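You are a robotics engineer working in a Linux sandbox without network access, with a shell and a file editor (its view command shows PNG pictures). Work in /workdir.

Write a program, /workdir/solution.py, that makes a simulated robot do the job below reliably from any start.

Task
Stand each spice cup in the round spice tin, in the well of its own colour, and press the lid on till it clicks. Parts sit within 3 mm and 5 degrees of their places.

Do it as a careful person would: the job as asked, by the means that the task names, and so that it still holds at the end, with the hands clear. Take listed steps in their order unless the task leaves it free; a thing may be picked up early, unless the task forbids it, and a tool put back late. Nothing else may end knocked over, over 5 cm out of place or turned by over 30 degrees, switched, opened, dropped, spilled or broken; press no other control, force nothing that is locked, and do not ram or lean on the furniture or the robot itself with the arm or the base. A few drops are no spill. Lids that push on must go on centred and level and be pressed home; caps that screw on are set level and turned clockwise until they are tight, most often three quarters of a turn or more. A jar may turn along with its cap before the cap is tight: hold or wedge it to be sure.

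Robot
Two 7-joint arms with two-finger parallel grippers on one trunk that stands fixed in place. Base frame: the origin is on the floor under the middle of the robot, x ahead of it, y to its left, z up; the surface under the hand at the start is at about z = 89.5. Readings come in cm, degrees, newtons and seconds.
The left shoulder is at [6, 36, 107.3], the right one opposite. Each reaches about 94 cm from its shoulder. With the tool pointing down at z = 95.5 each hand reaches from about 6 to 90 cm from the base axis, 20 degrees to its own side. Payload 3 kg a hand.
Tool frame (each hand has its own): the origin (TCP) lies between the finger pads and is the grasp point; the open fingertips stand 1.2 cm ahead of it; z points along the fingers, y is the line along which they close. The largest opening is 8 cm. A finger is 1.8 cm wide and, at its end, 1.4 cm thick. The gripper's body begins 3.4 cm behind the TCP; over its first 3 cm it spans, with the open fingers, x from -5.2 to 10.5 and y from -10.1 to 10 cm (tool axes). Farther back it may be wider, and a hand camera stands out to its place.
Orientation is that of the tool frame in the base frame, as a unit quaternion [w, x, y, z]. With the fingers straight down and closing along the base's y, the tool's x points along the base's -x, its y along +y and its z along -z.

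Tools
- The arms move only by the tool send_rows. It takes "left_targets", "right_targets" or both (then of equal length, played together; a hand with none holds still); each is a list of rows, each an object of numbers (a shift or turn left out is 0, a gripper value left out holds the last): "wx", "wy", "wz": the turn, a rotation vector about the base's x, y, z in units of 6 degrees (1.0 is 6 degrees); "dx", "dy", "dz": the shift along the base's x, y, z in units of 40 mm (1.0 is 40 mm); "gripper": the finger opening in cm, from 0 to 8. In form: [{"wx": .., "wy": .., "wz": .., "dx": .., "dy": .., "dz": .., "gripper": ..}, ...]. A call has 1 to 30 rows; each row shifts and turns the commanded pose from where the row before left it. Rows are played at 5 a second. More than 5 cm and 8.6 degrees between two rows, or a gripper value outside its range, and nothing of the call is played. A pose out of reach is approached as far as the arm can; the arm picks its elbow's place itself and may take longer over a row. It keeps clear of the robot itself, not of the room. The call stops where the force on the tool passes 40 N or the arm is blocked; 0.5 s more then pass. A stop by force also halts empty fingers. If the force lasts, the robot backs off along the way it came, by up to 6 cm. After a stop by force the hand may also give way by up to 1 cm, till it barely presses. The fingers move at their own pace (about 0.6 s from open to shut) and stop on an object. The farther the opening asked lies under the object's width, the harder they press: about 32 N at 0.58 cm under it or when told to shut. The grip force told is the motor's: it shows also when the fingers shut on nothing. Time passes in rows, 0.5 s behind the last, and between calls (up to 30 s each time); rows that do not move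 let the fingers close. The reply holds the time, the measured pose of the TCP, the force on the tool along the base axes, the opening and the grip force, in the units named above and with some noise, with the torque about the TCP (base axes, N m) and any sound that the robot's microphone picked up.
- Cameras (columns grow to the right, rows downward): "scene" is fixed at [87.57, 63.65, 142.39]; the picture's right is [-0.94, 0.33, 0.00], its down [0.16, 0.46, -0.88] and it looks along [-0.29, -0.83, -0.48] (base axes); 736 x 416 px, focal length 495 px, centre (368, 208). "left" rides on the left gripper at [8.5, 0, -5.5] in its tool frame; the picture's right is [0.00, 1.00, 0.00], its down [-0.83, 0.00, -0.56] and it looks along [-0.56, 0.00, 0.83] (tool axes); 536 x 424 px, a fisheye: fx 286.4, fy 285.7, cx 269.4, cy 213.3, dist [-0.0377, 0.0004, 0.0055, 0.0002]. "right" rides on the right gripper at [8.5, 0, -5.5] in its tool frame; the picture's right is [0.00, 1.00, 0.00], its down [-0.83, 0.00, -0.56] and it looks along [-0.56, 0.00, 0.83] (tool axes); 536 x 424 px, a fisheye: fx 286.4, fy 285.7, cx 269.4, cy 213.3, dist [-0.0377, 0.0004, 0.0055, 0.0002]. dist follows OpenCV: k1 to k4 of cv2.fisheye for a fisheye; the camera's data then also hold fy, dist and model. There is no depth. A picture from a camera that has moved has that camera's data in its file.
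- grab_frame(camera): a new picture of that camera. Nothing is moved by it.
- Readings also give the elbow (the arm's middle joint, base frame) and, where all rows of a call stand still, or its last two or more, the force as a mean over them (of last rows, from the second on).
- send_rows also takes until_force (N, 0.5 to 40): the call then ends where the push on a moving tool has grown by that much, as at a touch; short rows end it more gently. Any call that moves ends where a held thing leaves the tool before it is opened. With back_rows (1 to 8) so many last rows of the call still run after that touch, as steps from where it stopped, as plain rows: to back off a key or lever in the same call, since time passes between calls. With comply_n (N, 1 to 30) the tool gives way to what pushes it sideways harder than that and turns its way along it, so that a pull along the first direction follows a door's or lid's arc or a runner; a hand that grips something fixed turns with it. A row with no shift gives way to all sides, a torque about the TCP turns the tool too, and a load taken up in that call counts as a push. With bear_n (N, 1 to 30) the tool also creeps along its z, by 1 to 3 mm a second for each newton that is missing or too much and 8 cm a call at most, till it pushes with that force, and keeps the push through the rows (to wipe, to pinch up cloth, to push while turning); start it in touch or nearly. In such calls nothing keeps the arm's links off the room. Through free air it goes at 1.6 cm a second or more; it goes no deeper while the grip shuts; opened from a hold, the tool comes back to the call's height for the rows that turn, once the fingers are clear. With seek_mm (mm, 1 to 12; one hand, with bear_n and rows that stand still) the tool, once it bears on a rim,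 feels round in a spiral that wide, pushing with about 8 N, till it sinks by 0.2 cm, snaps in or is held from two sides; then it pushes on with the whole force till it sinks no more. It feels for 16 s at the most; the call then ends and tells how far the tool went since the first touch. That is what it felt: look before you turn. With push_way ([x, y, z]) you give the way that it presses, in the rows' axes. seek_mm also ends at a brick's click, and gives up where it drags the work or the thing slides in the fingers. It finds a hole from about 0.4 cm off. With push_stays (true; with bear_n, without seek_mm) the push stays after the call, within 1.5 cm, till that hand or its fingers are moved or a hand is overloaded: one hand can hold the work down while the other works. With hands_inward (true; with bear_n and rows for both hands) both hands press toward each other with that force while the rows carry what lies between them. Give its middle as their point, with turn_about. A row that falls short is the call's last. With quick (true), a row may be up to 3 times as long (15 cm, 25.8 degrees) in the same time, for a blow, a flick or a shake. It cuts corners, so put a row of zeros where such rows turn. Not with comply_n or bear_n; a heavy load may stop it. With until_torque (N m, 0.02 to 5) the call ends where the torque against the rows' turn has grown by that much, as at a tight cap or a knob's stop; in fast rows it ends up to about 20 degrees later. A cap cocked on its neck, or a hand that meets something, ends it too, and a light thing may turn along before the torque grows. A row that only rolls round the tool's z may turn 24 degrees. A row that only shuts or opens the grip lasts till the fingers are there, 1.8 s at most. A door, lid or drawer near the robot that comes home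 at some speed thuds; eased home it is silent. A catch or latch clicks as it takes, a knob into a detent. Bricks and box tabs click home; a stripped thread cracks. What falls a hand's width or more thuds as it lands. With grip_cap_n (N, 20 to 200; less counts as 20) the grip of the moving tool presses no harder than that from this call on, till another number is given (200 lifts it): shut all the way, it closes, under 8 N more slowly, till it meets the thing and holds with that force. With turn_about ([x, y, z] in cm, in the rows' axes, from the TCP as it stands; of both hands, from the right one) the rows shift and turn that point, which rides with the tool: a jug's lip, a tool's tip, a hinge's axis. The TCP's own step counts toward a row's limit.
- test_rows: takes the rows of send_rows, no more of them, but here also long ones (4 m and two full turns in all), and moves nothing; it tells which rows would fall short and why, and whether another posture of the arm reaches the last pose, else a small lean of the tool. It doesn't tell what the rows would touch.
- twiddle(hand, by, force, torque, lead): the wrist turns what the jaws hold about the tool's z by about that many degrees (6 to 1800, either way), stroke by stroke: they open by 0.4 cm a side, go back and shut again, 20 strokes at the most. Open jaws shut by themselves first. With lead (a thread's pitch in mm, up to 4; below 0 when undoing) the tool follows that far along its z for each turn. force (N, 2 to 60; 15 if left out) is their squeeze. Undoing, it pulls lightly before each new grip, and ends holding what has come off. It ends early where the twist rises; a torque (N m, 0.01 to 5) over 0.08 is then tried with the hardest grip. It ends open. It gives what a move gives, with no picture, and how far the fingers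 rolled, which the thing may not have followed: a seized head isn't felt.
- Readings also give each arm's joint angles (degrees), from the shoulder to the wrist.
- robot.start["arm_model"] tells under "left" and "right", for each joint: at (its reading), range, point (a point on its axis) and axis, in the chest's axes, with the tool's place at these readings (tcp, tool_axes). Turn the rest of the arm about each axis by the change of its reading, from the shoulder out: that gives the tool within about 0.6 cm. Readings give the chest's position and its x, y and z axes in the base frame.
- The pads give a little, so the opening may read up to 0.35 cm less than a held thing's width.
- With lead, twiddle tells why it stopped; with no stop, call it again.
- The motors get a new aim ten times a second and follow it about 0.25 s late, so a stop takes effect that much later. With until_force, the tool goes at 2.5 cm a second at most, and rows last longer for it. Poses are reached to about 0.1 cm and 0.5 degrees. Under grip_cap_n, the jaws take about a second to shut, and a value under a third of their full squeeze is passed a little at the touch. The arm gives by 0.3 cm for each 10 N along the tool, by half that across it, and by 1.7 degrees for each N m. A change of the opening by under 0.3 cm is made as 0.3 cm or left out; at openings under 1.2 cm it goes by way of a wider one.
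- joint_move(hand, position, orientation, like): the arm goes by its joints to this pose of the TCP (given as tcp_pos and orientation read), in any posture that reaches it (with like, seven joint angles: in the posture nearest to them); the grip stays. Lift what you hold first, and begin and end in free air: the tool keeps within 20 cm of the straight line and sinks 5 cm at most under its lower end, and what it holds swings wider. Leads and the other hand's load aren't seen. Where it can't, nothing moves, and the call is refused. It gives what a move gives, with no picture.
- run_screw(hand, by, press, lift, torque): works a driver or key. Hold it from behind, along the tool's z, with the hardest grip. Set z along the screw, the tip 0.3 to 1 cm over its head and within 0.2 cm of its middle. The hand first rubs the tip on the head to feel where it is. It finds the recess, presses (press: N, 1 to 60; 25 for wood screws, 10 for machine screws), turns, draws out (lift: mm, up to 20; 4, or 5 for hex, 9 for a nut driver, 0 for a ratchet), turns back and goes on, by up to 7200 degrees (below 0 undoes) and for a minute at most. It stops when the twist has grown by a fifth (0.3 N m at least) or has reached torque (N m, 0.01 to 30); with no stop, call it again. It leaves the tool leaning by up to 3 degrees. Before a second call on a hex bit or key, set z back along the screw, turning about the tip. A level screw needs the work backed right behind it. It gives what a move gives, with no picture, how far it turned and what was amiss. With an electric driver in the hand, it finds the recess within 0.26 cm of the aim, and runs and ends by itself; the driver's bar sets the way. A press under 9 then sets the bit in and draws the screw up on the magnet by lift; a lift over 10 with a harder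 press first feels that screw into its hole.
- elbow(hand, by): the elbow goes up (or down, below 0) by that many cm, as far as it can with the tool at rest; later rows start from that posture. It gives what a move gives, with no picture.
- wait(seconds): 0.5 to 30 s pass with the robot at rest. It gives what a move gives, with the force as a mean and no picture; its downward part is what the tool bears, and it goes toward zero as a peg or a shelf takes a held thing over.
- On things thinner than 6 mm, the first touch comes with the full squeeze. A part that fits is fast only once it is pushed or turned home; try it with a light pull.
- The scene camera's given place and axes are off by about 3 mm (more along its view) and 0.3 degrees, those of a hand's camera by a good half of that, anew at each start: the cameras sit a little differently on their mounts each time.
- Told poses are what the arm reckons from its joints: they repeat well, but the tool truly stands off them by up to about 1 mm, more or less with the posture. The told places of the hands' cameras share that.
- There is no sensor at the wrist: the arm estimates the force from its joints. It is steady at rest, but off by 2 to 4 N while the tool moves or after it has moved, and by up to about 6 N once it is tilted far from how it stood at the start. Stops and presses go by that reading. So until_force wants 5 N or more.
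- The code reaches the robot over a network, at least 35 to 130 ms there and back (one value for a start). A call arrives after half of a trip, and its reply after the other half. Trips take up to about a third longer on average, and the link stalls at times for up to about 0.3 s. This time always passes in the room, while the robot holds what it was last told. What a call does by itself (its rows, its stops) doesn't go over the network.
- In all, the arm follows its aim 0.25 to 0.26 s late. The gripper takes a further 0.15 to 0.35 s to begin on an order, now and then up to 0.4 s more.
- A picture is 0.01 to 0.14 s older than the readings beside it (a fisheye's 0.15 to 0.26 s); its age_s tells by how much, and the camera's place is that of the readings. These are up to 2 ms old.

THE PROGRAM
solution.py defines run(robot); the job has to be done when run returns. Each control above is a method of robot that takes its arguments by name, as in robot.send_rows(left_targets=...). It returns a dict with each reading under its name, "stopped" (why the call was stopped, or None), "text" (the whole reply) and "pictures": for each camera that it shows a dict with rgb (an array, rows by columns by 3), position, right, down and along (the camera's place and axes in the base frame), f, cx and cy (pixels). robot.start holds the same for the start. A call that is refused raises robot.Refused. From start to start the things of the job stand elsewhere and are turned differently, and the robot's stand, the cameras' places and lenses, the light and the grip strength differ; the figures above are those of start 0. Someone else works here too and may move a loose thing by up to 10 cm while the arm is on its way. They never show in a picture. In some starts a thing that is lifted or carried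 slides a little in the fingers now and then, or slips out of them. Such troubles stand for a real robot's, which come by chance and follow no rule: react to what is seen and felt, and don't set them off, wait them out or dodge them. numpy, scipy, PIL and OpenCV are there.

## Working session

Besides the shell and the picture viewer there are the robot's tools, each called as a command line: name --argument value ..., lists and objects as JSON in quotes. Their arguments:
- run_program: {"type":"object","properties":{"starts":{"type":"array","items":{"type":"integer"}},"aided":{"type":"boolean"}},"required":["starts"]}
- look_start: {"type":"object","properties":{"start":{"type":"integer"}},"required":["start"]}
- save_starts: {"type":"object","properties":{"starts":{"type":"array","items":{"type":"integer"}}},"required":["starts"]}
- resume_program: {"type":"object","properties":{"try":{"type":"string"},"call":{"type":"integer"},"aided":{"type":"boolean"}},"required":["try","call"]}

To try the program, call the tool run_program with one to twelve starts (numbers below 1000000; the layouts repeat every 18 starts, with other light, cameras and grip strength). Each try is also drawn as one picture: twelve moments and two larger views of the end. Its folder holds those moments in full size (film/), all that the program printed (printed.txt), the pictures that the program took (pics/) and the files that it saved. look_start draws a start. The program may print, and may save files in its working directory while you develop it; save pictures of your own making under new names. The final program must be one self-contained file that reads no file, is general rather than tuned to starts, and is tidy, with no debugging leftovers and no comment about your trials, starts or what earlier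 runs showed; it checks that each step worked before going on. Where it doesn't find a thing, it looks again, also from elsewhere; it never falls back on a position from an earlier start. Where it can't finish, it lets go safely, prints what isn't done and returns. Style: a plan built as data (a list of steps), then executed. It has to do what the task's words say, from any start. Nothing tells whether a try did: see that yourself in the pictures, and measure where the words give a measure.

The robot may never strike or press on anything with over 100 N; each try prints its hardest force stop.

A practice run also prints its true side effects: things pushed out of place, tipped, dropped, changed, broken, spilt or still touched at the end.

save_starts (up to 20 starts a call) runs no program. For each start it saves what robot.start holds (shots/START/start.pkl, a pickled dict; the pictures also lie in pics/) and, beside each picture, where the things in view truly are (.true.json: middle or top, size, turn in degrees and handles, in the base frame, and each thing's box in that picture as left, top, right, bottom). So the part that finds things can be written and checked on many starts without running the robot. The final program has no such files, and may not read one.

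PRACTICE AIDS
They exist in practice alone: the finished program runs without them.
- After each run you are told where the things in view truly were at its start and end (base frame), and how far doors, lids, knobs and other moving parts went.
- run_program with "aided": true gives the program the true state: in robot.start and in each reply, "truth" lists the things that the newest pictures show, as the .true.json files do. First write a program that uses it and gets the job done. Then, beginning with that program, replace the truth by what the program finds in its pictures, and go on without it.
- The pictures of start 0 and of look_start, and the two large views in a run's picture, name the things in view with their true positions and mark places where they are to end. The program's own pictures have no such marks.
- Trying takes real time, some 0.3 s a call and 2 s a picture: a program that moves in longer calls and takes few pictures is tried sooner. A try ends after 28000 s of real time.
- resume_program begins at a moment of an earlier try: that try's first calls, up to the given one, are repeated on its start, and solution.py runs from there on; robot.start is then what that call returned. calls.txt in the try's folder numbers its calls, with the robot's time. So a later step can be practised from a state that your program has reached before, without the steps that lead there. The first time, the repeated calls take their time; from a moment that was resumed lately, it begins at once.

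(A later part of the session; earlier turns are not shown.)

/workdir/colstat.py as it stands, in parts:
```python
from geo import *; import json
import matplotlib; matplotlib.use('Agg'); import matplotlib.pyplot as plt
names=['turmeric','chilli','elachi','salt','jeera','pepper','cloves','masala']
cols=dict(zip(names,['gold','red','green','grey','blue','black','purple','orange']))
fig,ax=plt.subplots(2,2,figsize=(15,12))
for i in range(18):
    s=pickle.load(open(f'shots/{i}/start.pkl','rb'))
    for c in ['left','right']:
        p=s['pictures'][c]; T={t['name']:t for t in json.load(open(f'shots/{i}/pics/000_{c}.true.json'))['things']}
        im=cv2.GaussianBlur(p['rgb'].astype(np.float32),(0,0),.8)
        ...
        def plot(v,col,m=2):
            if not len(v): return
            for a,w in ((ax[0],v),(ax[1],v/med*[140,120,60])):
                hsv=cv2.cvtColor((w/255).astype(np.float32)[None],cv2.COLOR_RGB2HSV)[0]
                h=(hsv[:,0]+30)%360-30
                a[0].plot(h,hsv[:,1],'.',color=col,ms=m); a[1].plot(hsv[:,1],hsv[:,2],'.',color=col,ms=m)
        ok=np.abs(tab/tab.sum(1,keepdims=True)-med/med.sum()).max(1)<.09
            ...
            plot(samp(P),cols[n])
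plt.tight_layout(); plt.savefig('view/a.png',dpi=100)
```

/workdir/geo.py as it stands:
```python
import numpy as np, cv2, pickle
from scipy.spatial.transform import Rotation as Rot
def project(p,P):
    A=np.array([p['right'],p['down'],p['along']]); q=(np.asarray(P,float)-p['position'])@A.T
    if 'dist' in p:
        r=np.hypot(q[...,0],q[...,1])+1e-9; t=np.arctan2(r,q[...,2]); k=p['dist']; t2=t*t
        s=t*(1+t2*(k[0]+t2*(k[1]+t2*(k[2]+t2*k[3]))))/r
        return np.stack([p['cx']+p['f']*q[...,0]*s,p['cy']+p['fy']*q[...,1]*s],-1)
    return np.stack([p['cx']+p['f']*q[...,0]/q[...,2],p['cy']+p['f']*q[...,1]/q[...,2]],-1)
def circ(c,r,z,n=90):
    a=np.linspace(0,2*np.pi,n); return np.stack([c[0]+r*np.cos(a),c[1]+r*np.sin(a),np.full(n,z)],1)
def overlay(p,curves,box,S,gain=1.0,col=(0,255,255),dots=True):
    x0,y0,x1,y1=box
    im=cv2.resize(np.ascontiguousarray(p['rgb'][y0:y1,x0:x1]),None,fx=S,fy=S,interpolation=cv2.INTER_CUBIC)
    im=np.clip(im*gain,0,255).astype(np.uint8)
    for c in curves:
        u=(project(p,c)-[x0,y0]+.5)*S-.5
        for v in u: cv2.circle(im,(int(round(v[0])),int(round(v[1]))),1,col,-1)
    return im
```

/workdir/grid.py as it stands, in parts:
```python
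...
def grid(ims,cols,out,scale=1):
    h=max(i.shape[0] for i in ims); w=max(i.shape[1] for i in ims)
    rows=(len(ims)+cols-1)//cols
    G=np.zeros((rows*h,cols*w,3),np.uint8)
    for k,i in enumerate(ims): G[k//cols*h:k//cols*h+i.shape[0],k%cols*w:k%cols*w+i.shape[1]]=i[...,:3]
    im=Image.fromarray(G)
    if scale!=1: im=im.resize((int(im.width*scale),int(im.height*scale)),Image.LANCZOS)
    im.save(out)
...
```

View /workdir/view/a.png

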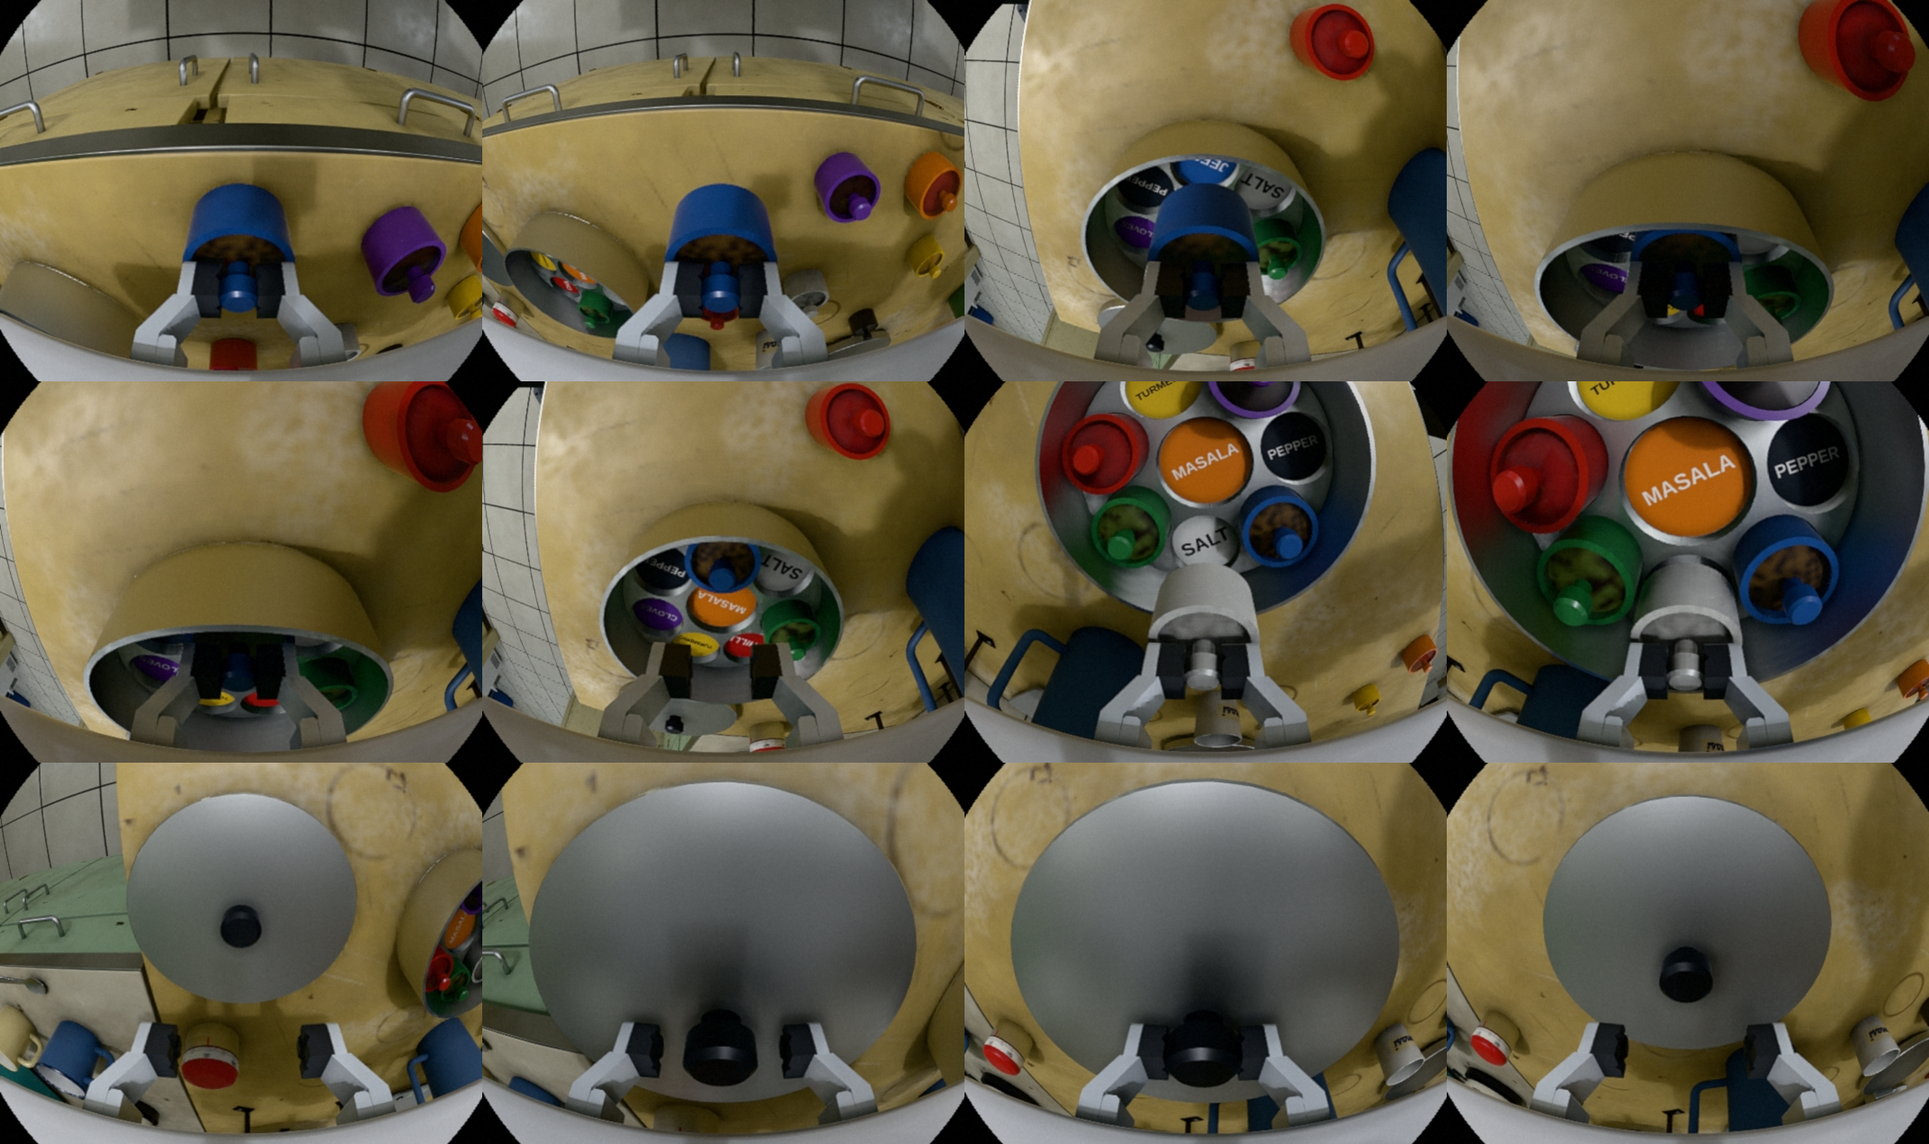

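```bash
cd /workdir; python3 - <<'E'
s=open('colstat.py').read()
s=s.replace("import matplotlib; matplotlib.use('Agg'); import matplotlib.pyplot as plt\n","D_={}\n").replace("fig,ax=plt.subplots(2,2,figsize=(15,12))\n","")
s=s.replace("for a,w in ((ax[0],v),(ax[1],v/med*[140,120,60])):","for a,w in ((0,v),(1,v/med*[140,120,60])):")
s=s.replace("a[0].plot(h,hsv[:,1],'.',color=col,ms=m); a[1].plot(hsv[:,1],hsv[:,2],'.',color=col,ms=m)","D_.setdefault((col,a),[]).append(np.c_[h,hsv[:,1:]])")
s=s.replace("plt.tight_layout(); plt.savefig('view/a.png',dpi=100)","""print()
np.set_printoptions(suppress=True,precision=2)
for k in sorted(D_):
    v=np.concatenate(D_[k]); q=np.percentile(v,[2,10,50,90,98],axis=0)
    print(k,'H',q[:,0].round(),'S',q[:,1],'V',q[:,2])
""")
open('colstat.py','w').write(s)
E
python3 colstat.py
```

```text
0 [111.33096   96.09242   54.296406] [1.16 1.   0.57] | 1 [100.63545   90.849396  48.216484] [1.11 1.   0.53] | 2 [122.88477 108.13423  67.80633] [1.14 1.   0.63] | 3 [138.30855 117.09445  70.30696] [1.18 1.   0.6 ] | 4 [130.1574  110.96394  60.81449] [1.17 1.   0.55] | 5 [103.240204  92.248245  59.136143] [1.12 1.   0.64] | 6 [131.77663  106.587006  49.03372 ] [1.24 1.   0.46] | 7 [106.1847   93.39111  58.10341] [1.14 1.   0.62] | 8 [113.170555  99.30802   59.331806] [1.14 1.   0.6 ] | 9 [139.85585 122.27256  76.91051] [1.14 1.   0.63] | 10 [115.069626  95.74841   49.63399 ] [1.2  1.   0.52] | 11 [109.37293   94.661766  54.766754] [1.16 1.   0.58] | 12 [141.61441  120.929016  68.65455 ] [1.17 1.   0.57] | 13 [85.27543  85.9132   57.553383] [0.99 1.   0.67] | 14 [113.08824   91.201515  48.40097 ] [1.24 1.   0.53] | 15 [100.395905  86.42431   39.098045] [1.16 1.   0.45] | 16 [137.16017 120.66657  81.20095] [1.14 1.   0.67] | 17 [155.00119  131.98598   70.229614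] [1.17 1.   0.53] | 
('black', 0) H [38. 40. 44. 48. 50.] S [0.78 0.83 0.93 0.99 1.  ] V [0.06 0.08 0.14 0.19 0.21]
('black', 1) H [39. 42. 46. 47. 48.] S [0.8  0.84 0.93 0.99 1.  ] V [0.09 0.11 0.14 0.2  0.24]
('blue', 0) H [ 41. 212. 216. 221. 228.] S [0.22 0.42 0.73 0.81 0.87] V [0.08 0.14 0.3  0.41 0.47]
('blue', 1) H [ 42. 205. 213. 220. 225.] S [0.17 0.37 0.68 0.8  0.85] V [0.09 0.16 0.31 0.4  0.46]
('c', 0) H [37. 41. 45. 50. 86.] S [0.13 0.33 0.57 0.72 0.79] V [0.17 0.33 0.51 0.67 0.75]
('c', 1) H [40. 44. 46. 52. 70.] S [0.29 0.4  0.6  0.72 0.77] V [0.19 0.39 0.58 0.72 0.79]
('gold', 0) H [43. 44. 47. 49. 50.] S [0.87 0.92 0.98 0.99 1.  ] V [0.36 0.42 0.56 0.7  0.78]
('gold', 1) H [45. 46. 48. 48. 49.] S [0.89 0.93 0.98 0.99 1.  ] V [0.43 0.52 0.65 0.75 0.79]
('green', 0) H [ 61.  75.  91. 109. 113.] S [0.68 0.72 0.83 0.94 0.98] V [0.17 0.19 0.27 0.35 0.38]
('green', 1) H [ 64.  78.  93. 106. 109.] S [0.7  0.74 0.84 0.94 0.97] V [0.19 0.23 0.32 0.4  0.43]
('grey', 0) H [35. 36. 45. 63. 74.] S [0.04 0.07 0.19 0.36 0.59] V [0.31 0.39 0.56 0.68 0.77]
('grey', 1) H [31. 39. 49. 56. 58.] S [0.07 0.1  0.18 0.38 0.59] V [0.37 0.46 0.64 0.74 0.78]
('orange', 0) H [29. 29. 31. 33. 34.] S [0.94 0.98 0.99 1.   1.  ] V [0.4  0.45 0.57 0.65 0.71]
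('orange', 1) H [31. 31. 32. 33. 35.] S [0.95 0.98 0.99 1.   1.  ] V [0.43 0.5  0.62 0.69 0.72]
('purple', 0) H [-15. 272. 285. 310. 320.] S [0.31 0.57 0.71 0.79 0.85] V [0.15 0.19 0.27 0.36 0.45]
('purple', 1) H [-26. 126. 288. 311. 324.] S [0.39 0.53 0.7  0.79 0.84] V [0.17 0.2  0.28 0.38 0.41]
('red', 0) H [10. 11. 15. 21. 51.] S [0.32 0.95 0.98 1.   1.  ] V [0.28 0.32 0.4  0.49 0.55]
('red', 1) H [10. 11. 15. 22. 53.] S [0.36 0.96 0.99 1.   1.  ] V [0.33 0.37 0.48 0.58 0.63]
```

```bash
cd /workdir; cat > calib.py <<'E'
# joint fit of camera offset and part dimensions on the settled pictures of one probe run
from geo import *
from scipy.optimize import least_squares
from scipy.ndimage import map_coordinates
np.set_printoptions(suppress=True,precision=3,linewidth=170)
L=pickle.load(open('runs/004_start0/log.pkl','rb'))
TZ=89.5
names=['turmeric','chilli','elachi','salt','jeera','pepper','cloves']
P0=dict(cx=0,cy=0,cz=0,wx=0,wy=0,wz=0,tx=73.9,ty=-26.9,tyaw=170,rim_o=8.75,rim_i=8.47,rim_z=5.6,ring=5.8,well_r=2.45,well_z=1.3,lab_r=2.35,lab_z=.4,mid_r=3.0,midlab=2.9,
 cup_r=2.33,cup_z=3.1,cup_i=2.0,base_r=2.1,base_z=0.0,knob_r=.7,knob_z0=3.9,knob_z1=4.75,lid_r=9.12,lid_z=1.35,lk_r=1.4,lk_z0=2.4,lk_z1=3.75,lx=73.5,ly=-50.5,
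 elachix=66.8,elachiy=-10.4,jeerax=59.8,jeeray=-9.6,clovesx=61.3,clovesy=-.1,chillix=76.9,chilliy=-10.3,saltx=75.1,salty=-.5)
keys=list(P0)
def cam(k,q):
    p=dict(L[k][2]['pictures']['right']); A=np.array([p['right'],p['down'],p['along']]).T
    B=Rot.from_rotvec([q['wx'],q['wy'],q['wz']],degrees=True).as_matrix()
    p['position']=p['position']+A@[q['cx'],q['cy'],q['cz']]; p['right'],p['down'],p['along']=(A@B).T
    return p
def arc(c,r,z,eye,a0,a1,n):
    a=np.arctan2(eye[1]-c[1],eye[0]-c[0])+np.radians(np.linspace(a0,a1,n))
    return np.stack([c[0]+r*np.cos(a),c[1]+r*np.sin(a),np.full(n,TZ+z)],1),np.stack([-np.sin(a),np.cos(a),0*a],1)
def sides(c,r,z0,z1,eye,n):
    d=np.hypot(*(eye[:2]-c)); b=np.degrees(np.arccos(r/d))
    P=np.concatenate([arc(c,r,z,eye,-b,b,2)[0] for z in np.linspace(z0,z1,n)]); return P,np.tile([0,0,1.],(len(P),1))
def curves(k,q):
    tag=L[k][0]; eye=L[k][2]['pictures']['right']['position']; out=[]
    if tag=='tin':
        c=np.array([q['tx'],q['ty']])
        out+=[('rim_o',arc(c,q['rim_o'],q['rim_z'],eye,0,357,120)),('rim_i',arc(c,q['rim_i'],q['rim_z'],eye,-70,70,60))]
        for j in range(8):
            a=np.radians(q['tyaw']+90+j*360/7); w=c+(j<7)*q['ring']*np.array([np.cos(a),np.sin(a)])
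            if j==3 or np.hypot(*(eye[:2]-w))<4: continue
            out+=[('well_near',arc(w,q['well_r' if j<7 else 'mid_r'],q['well_z'],eye,-50,50,10)),('well_far',arc(w,q['well_r' if j<7 else 'mid_r'],q['well_z'],eye,130,230,10)),('lab',arc(w,q['lab_r' if j<7 else 'midlab'],q['lab_z'],eye,90,270,14))]
    elif tag=='lid':
        c=np.array([q['lx'],q['ly']])
        out+=[('lid',arc(c,q['lid_r'],q['lid_z'],eye,60,300,80)),('lk',sides(c,q['lk_r'],2.6,3.6,eye,6)),('lk0',arc(c,q['lk_r'],q['lk_z0'],eye,-70,-40,3)),('lk0',arc(c,q['lk_r'],q['lk_z0'],eye,40,70,3)),('lk1',arc(c,q['lk_r'],q['lk_z1'],eye,110,250,12))]
    else:
      for n in ['elachi','jeera','cloves','chilli']:
        c=np.array([q[n+'x'],q[n+'y']])
        if tag not in names or ['elachi','jeera','cloves','chilli','salt'].index(tag)>['elachi','jeera','cloves','chilli'].index(n) or not 5<np.hypot(*(eye[:2]-c))<16: continue
        out+=[('base',arc(c,q['base_r'],q['base_z'],eye,-55,55,14)),('side',sides(c,q['cup_r'],.9,2.8,eye,6)),('inner',arc(c,q['cup_i'],q['cup_z'],eye,-70,70,16)),
          ('outer',arc(c,q['cup_r'],q['cup_z'],eye,90,140,7)),('outer',arc(c,q['cup_r'],q['cup_z'],eye,-140,-90,7))]
        if n!='chilli': out+=[('knob',sides(c,q['knob_r'],4,4.3,eye,3)),('k0',arc(c,q['knob_r'],q['knob_z0'],eye,50,70,2)),('k0',arc(c,q['knob_r'],q['knob_z0'],eye,-70,-50,2))]
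    return out
ks=[k for k,l in enumerate(L) if l[0] in ['tin','lid']+names]
IM={k:cv2.GaussianBlur(np.sqrt(L[k][2]['pictures']['right']['rgb'].astype(np.float32)+4),(0,0),.7) for k in ks}
def allp(k,q):
    cs=curves(k,q)
    if not cs: return np.zeros((0,3)),np.zeros((0,3)),[]
    return np.concatenate([c[1][0] for c in cs]),np.concatenate([c[1][1] for c in cs]),np.array(sum([[c[0]]*len(c[1][0]) for c in cs],[]))
x=np.array([P0[k] for k in keys],float); x0=x.copy()
sig=np.array([.2]*3+[.2]*3+[.3]*(len(keys)-6))
for k in ['rim_z','lab_z']: sig[keys.index(k)]=.02
for k in keys:
    if k[:-1] in names+['t','l']: sig[keys.index(k)]=.04
for rng in [5,3.5,2.5,2,1.5]:
    q=dict(zip(keys,x)); obs={}
    for k in ks:
        P,T,lab=allp(k,q); p=cam(k,q)
        if not len(P): continue
        u=project(p,P); t=project(p,P+.01*T)-u; t/=np.linalg.norm(t,axis=1,keepdims=True); n=t[:,::-1]*[1,-1]
        s=np.arange(-rng-1,rng+1.01,.25); S=u[:,None]+n[:,None]*s[None,:,None]
        v=sum(np.stack([map_coordinates(IM[k][...,c],[S[...,1]+j*t[:,1:],S[...,0]+j*t[:,:1]],order=1) for c in range(3)],-1) for j in (-1,0,1))/3
        g=np.linalg.norm(v[:,4:]-v[:,:-4],axis=-1); i=g.argmax(1); off=s[2:-2][i]
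        ok=(i>0)&(i<g.shape[1]-1)&(g.max(1)>.25)&(u[:,0]>8)&(u[:,0]<528)&(u[:,1]>8)&((u[:,1]<280)|((abs(u[:,0]-269)<30)&(u[:,1]<385)))
        obs[k]=(u+n*off[:,None],n,ok,lab)
    def res(x,by=False):
        q=dict(zip(keys,x)); r=[((project(cam(k,q),allp(k,q)[0])-o[0])*o[1]).sum(1)[o[2]] for k,o in obs.items()]
        if by: return r
        return np.concatenate(r+[(x-x0)/sig*.5])
    x=least_squares(res,x,loss='soft_l1',f_scale=.4,max_nfev=8).x
print({k:round(float(v),3) for k,v in zip(keys,x)})
r=res(x,True); lab=np.concatenate([o[3][o[2]] for o in obs.values()]); ra=np.concatenate(r)
for l in sorted(set(lab)): print(l,(lab==l).sum(),np.median(ra[lab==l]).round(2),np.median(abs(ra[lab==l])).round(2),end=' | ')
print(); print([(k,np.median(abs(v)).round(2).item()) for k,v in zip(obs,r)])
q=dict(zip(keys,x)); from grid import grid
ims=[]
for k,box,S in [(4,(70,0,470,330),3),(19,(195,160,345,325),6),(56,(190,250,350,385),5),(58,(190,250,350,385),5)]:
    ims.append(overlay(cam(k,q),[allp(k,q)[0]],box,S,1.7))
G=np.zeros((990+675,2100,3),np.uint8); G[:990,:1200]=ims[0]; G[:990,1200:]=ims[1]; G[990:,:800]=ims[2]; G[990:,800:1600]=ims[3]
grid([G],1,'view/a.png',.8)
E
python3 calib.py
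```

```text
{'cx': 0.106, 'cy': -0.05, 'cz': 0.197, 'wx': -0.139, 'wy': 0.1, 'wz': 0.003, 'tx': 73.812, 'ty': -26.977, 'tyaw': 170.517, 'rim_o': 8.427, 'rim_i': 8.428, 'rim_z': 5.609, 'ring': 5.858, 'well_r': 2.392, 'well_z': 1.318, 'lab_r': 2.366, 'lab_z': 0.392, 'mid_r': 2.941, 'midlab': 2.927, 'cup_r': 2.317, 'cup_z': 3.123, 'cup_i': 1.974, 'base_r': 2.332, 'base_z': 0.25, 'knob_r': 0.764, 'knob_z0': 4.008, 'knob_z1': 4.75, 'lid_r': 9.064, 'lid_z': 1.486, 'lk_r': 1.319, 'lk_z0': 2.463, 'lk_z1': 3.818, 'lx': 73.428, 'ly': -50.549, 'elachix': 66.75, 'elachiy': -10.4, 'jeerax': 59.743, 'jeeray': -9.65, 'clovesx': 61.205, 'clovesy': -0.176, 'chillix': 76.823, 'chilliy': -10.36, 'saltx': 75.1, 'salty': -0.5}
base 166 0.01 0.21 | inner 192 0.01 0.22 | k0 40 0.03 0.25 | knob 52 0.04 0.25 | lab 622 0.01 0.26 | lid 175 0.0 0.25 | lk 36 -0.01 0.48 | lk0 19 0.12 0.23 | lk1 43 0.01 0.46 | outer 161 -0.01 0.24 | rim_i 435 -0.0 0.24 | rim_o 668 0.0 0.24 | side 125 0.02 0.79 | well_far 437 0.02 0.26 | well_near 467 -0.01 0.25 | 
[(1, 0.21), (2, 0.26), (3, 0.24), (4, 0.26), (5, 0.22), (6, 0.25), (7, 0.26), (8, 0.45), (9, 0.25), (10, 0.28), (18, 0.24), (19, 0.22), (27, 0.24), (28, 0.23), (36, 0.23), (37, 0.24), (55, 0.24), (56, 0.38), (57, 0.26), (58, 0.49)]
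```

View /workdir/view/a.png

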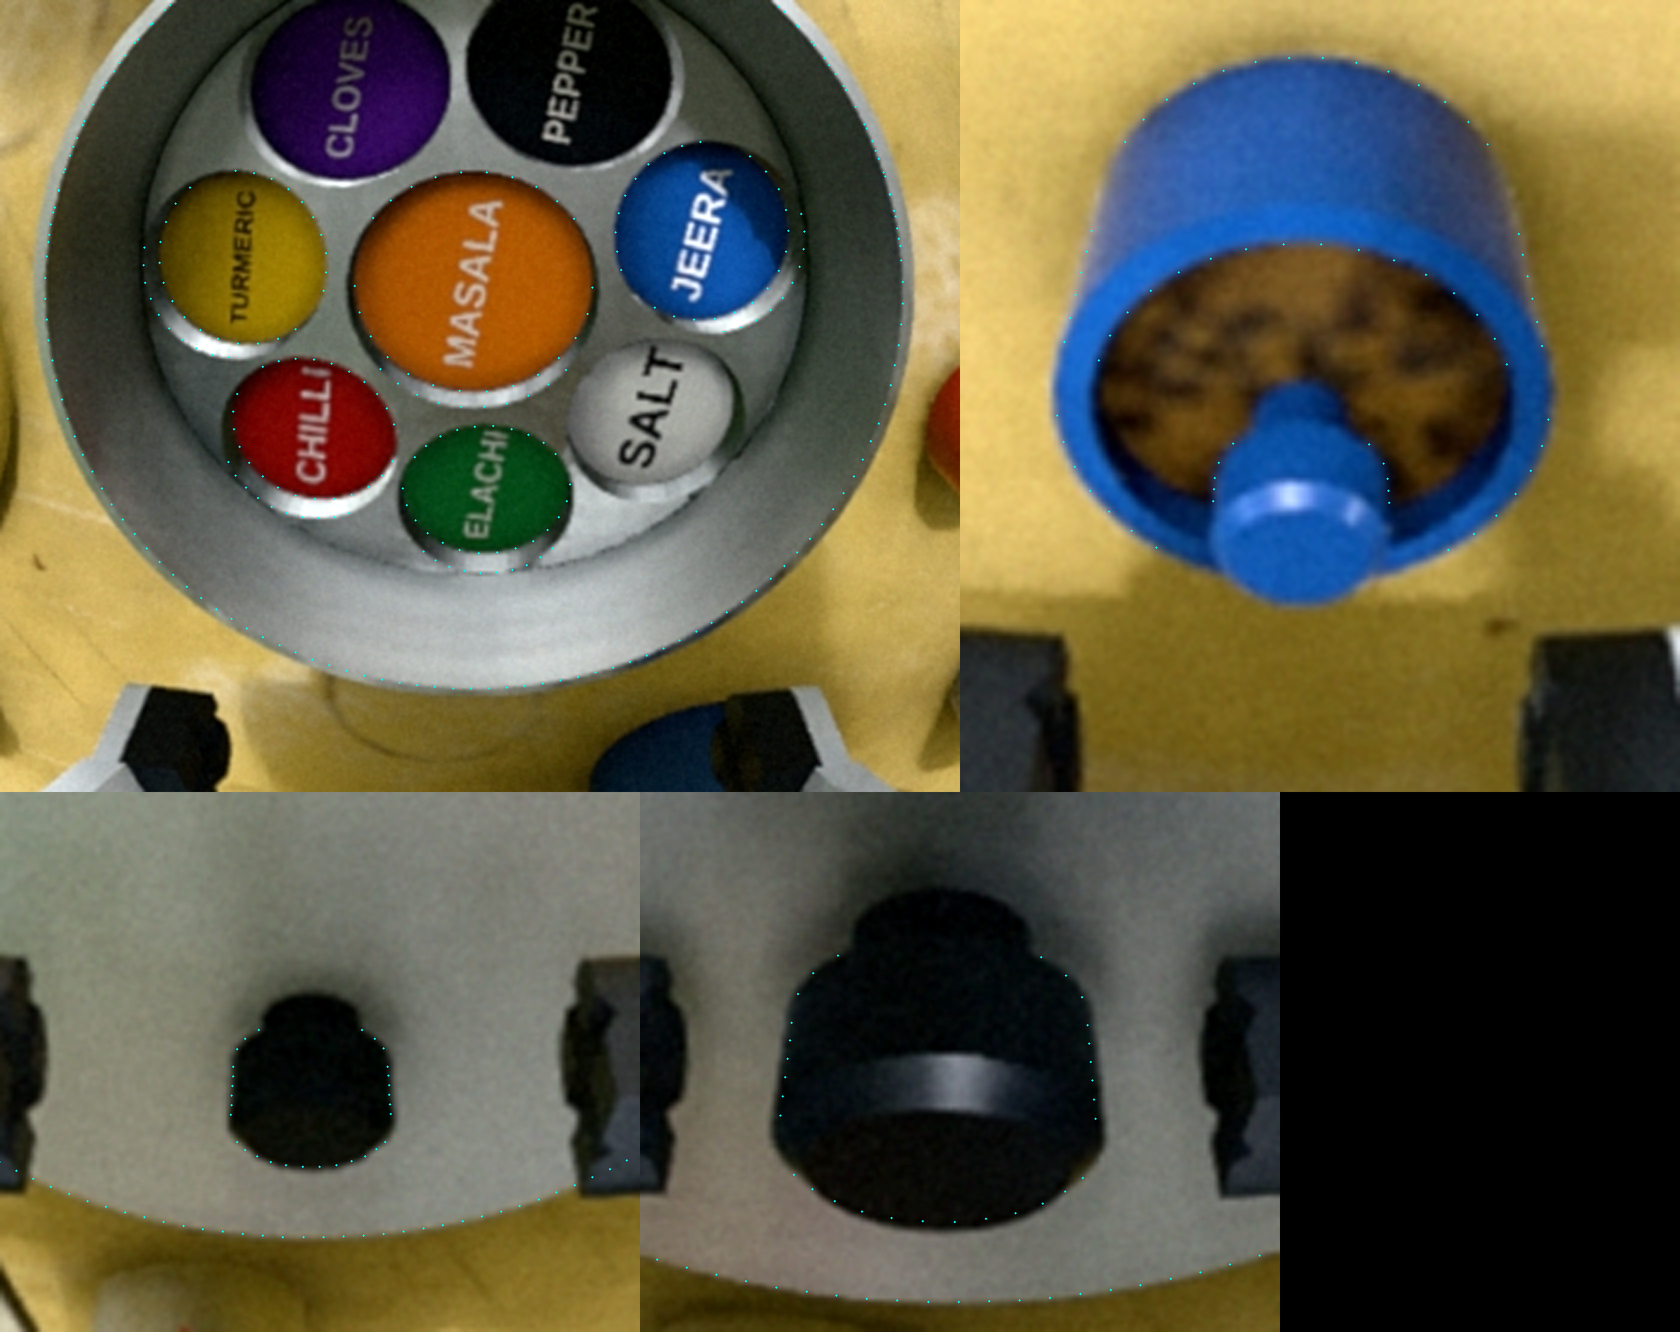

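```bash
cd /workdir; python3 - <<'E'
s=open('calib.py').read()
s=s.replace("np.sqrt(L[k][2]['pictures']['right']['rgb'].astype(np.float32)+4)","(L[k][2]['pictures']['right']['rgb'].astype(np.float32))/16")
s=s.replace("        g=np.linalg.norm(v[:,4:]-v[:,:-4],axis=-1);","""        g=np.linalg.norm(v[:,4:]-v[:,:-4],axis=-1); yb=(v[...,0]+v[...,1])/2-v[...,2]; gy=abs(yb[:,4:]-yb[:,:-4]); g[lab=='rim_o']=gy[lab=='rim_o']
        pass;""")
s=s.replace("lid_z=1.35","lid_z=1.5").replace("base_r=2.1,base_z=0.0","base_r=2.35,base_z=0.3").replace("knob_r=.7,","knob_r=.75,").replace("ring=5.8,","ring=5.85,").replace("lk_z1=3.75","lk_z1=3.85,lk_r1=1.2").replace("arc(c,q['lk_r'],q['lk_z1']","arc(c,q['lk_r1'],q['lk_z1']").replace("110,250,12","130,230,12")
s=s[:s.index("q=dict(zip(keys,x)); from grid")]
open('calib.py','w').write(s)
E
python3 calib.py
python3 - <<'E'
from geo import *; from grid import grid
L=pickle.load(open('runs/002_start0/log.pkl','rb'))
def box(lo,hi,R=np.eye(3),c=np.zeros(3)):
    V=np.array([[x,y,z] for x in (lo[0],hi[0]) for y in (lo[1],hi[1]) for z in (lo[2],hi[2])]); E=[(a,b) for a in range(8) for b in range(a) if bin(a^b).count('1')==1]
    return np.concatenate([np.linspace(V[a],V[b],14) for a,b in E])@R.T+c
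Rc=np.array([[0,1,0],[-.83,0,-.56],[-.56,0,.83]]).T
H=[box((-2.2,-10.1,-7),(2.2,10,-3.4)),box((-3.2,-10.3,-10.5),(3.2,10.3,-7)),box((-5.2,-1.7,-8),(-2,1.7,-3.6)),box((-1.7,-1.7,-2.4),(1.7,1.7,.2),Rc,np.array([8.5,0,-5.5])),box((-4.5,-4.5,-25),(4.5,4.5,-11)),box((-3.6,0,-15.5),(3.6,9,-11))]
ims=[]
for k in (22,23,25):
    tag,c,r,st=L[k]; q=st['left_orientation']; R=Rot.from_quat([q[1],q[2],q[3],q[0]]).as_matrix(); t=np.array(st['left_tcp_pos'])
    ims.append(overlay(r['pictures']['scene'],[h@R.T+t for h in H],(320,130,560,320),3,1.8))
grid(ims,3,'view/a.png',.9)
E
```

```text
Traceback (most recent call last):
  File "/workdir/calib.py", line 71, in <module>
    x=least_squares(res,x,loss='soft_l1',f_scale=.4,max_nfev=8).x
      ~~~~~~~~~~~~~^^^^^^^^^^^^^^^^^^^^^^^^^^^^^^^^^^^^^^^^^^^^
  File "/workdir/calib.py", line 68, in res
    q=dict(zip(keys,x)); r=[((project(cam(k,q),allp(k,q)[0])-o[0])*o[1]).sum(1)[o[2]] for k,o in obs.items()]
                              ~~~~~~~~~~~~~~~~~~~~~~~~~~~~~~^~~~~
ValueError: operands could not be broadcast together with shapes (316,2) (350,2) 
```

View /workdir/view/a.png

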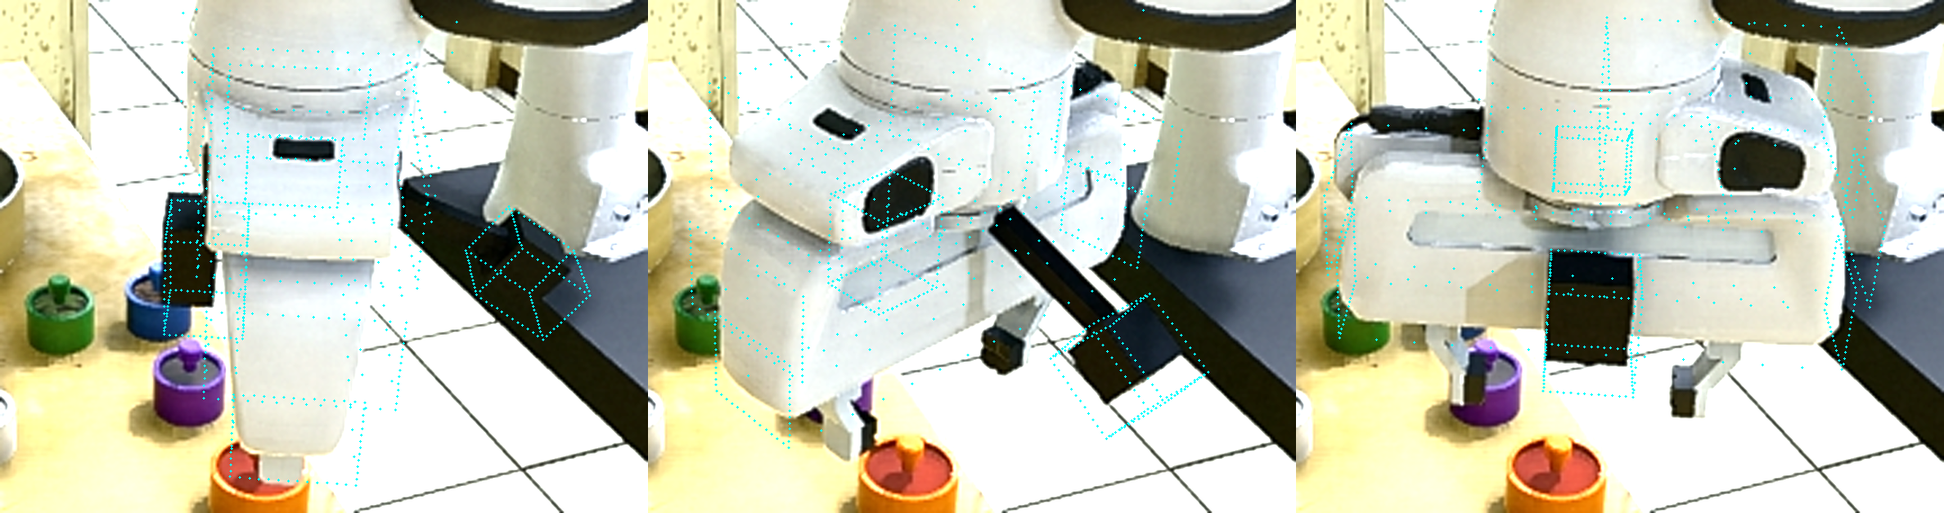

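```bash
cd /workdir; sed -i 's/np.hypot(\*(eye\[:2\]-w))<4:/np.hypot(*(eye[:2]-[73.85,-26.95]-(j<7)*5.85*np.array([np.cos(np.radians(260+j*360\/7)),np.sin(np.radians(260+j*360\/7))])))<4:/' calib.py; python3 calib.py
```

```text
{'cx': 0.108, 'cy': -0.054, 'cz': 0.209, 'wx': -0.154, 'wy': 0.096, 'wz': 0.028, 'tx': 73.807, 'ty': -26.977, 'tyaw': 170.491, 'rim_o': 8.751, 'rim_i': 8.429, 'rim_z': 5.593, 'ring': 5.85, 'well_r': 2.401, 'well_z': 1.306, 'lab_r': 2.379, 'lab_z': 0.41, 'mid_r': 2.952, 'midlab': 2.923, 'cup_r': 2.32, 'cup_z': 3.122, 'cup_i': 1.991, 'base_r': 2.342, 'base_z': 0.236, 'knob_r': 0.753, 'knob_z0': 4.004, 'knob_z1': 4.75, 'lid_r': 9.092, 'lid_z': 1.438, 'lk_r': 1.345, 'lk_z0': 2.464, 'lk_z1': 3.939, 'lk_r1': 1.201, 'lx': 73.447, 'ly': -50.546, 'elachix': 66.764, 'elachiy': -10.399, 'jeerax': 59.753, 'jeeray': -9.65, 'clovesx': 61.215, 'clovesy': -0.174, 'chillix': 76.836, 'chilliy': -10.36, 'saltx': 75.1, 'salty': -0.5}
base 165 0.02 0.22 | inner 192 0.0 0.23 | k0 40 0.01 0.26 | knob 52 0.04 0.29 | lab 606 0.01 0.26 | lid 177 -0.0 0.25 | lk 36 -0.02 0.48 | lk0 20 -0.03 0.2 | lk1 47 0.0 0.48 | outer 161 0.0 0.24 | rim_i 433 -0.0 0.24 | rim_o 728 -0.0 0.25 | side 132 -0.02 0.69 | well_far 424 0.01 0.25 | well_near 466 -0.0 0.25 | 
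[(1, 0.25), (2, 0.25), (3, 0.25), (4, 0.26), (5, 0.24), (6, 0.25), (7, 0.25), (8, 0.28), (9, 0.25), (10, 0.27), (18, 0.26), (19, 0.22), (27, 0.23), (28, 0.26), (36, 0.14), (37, 0.23), (55, 0.25), (56, 0.25), (57, 0.25), (58, 0.26)]
```

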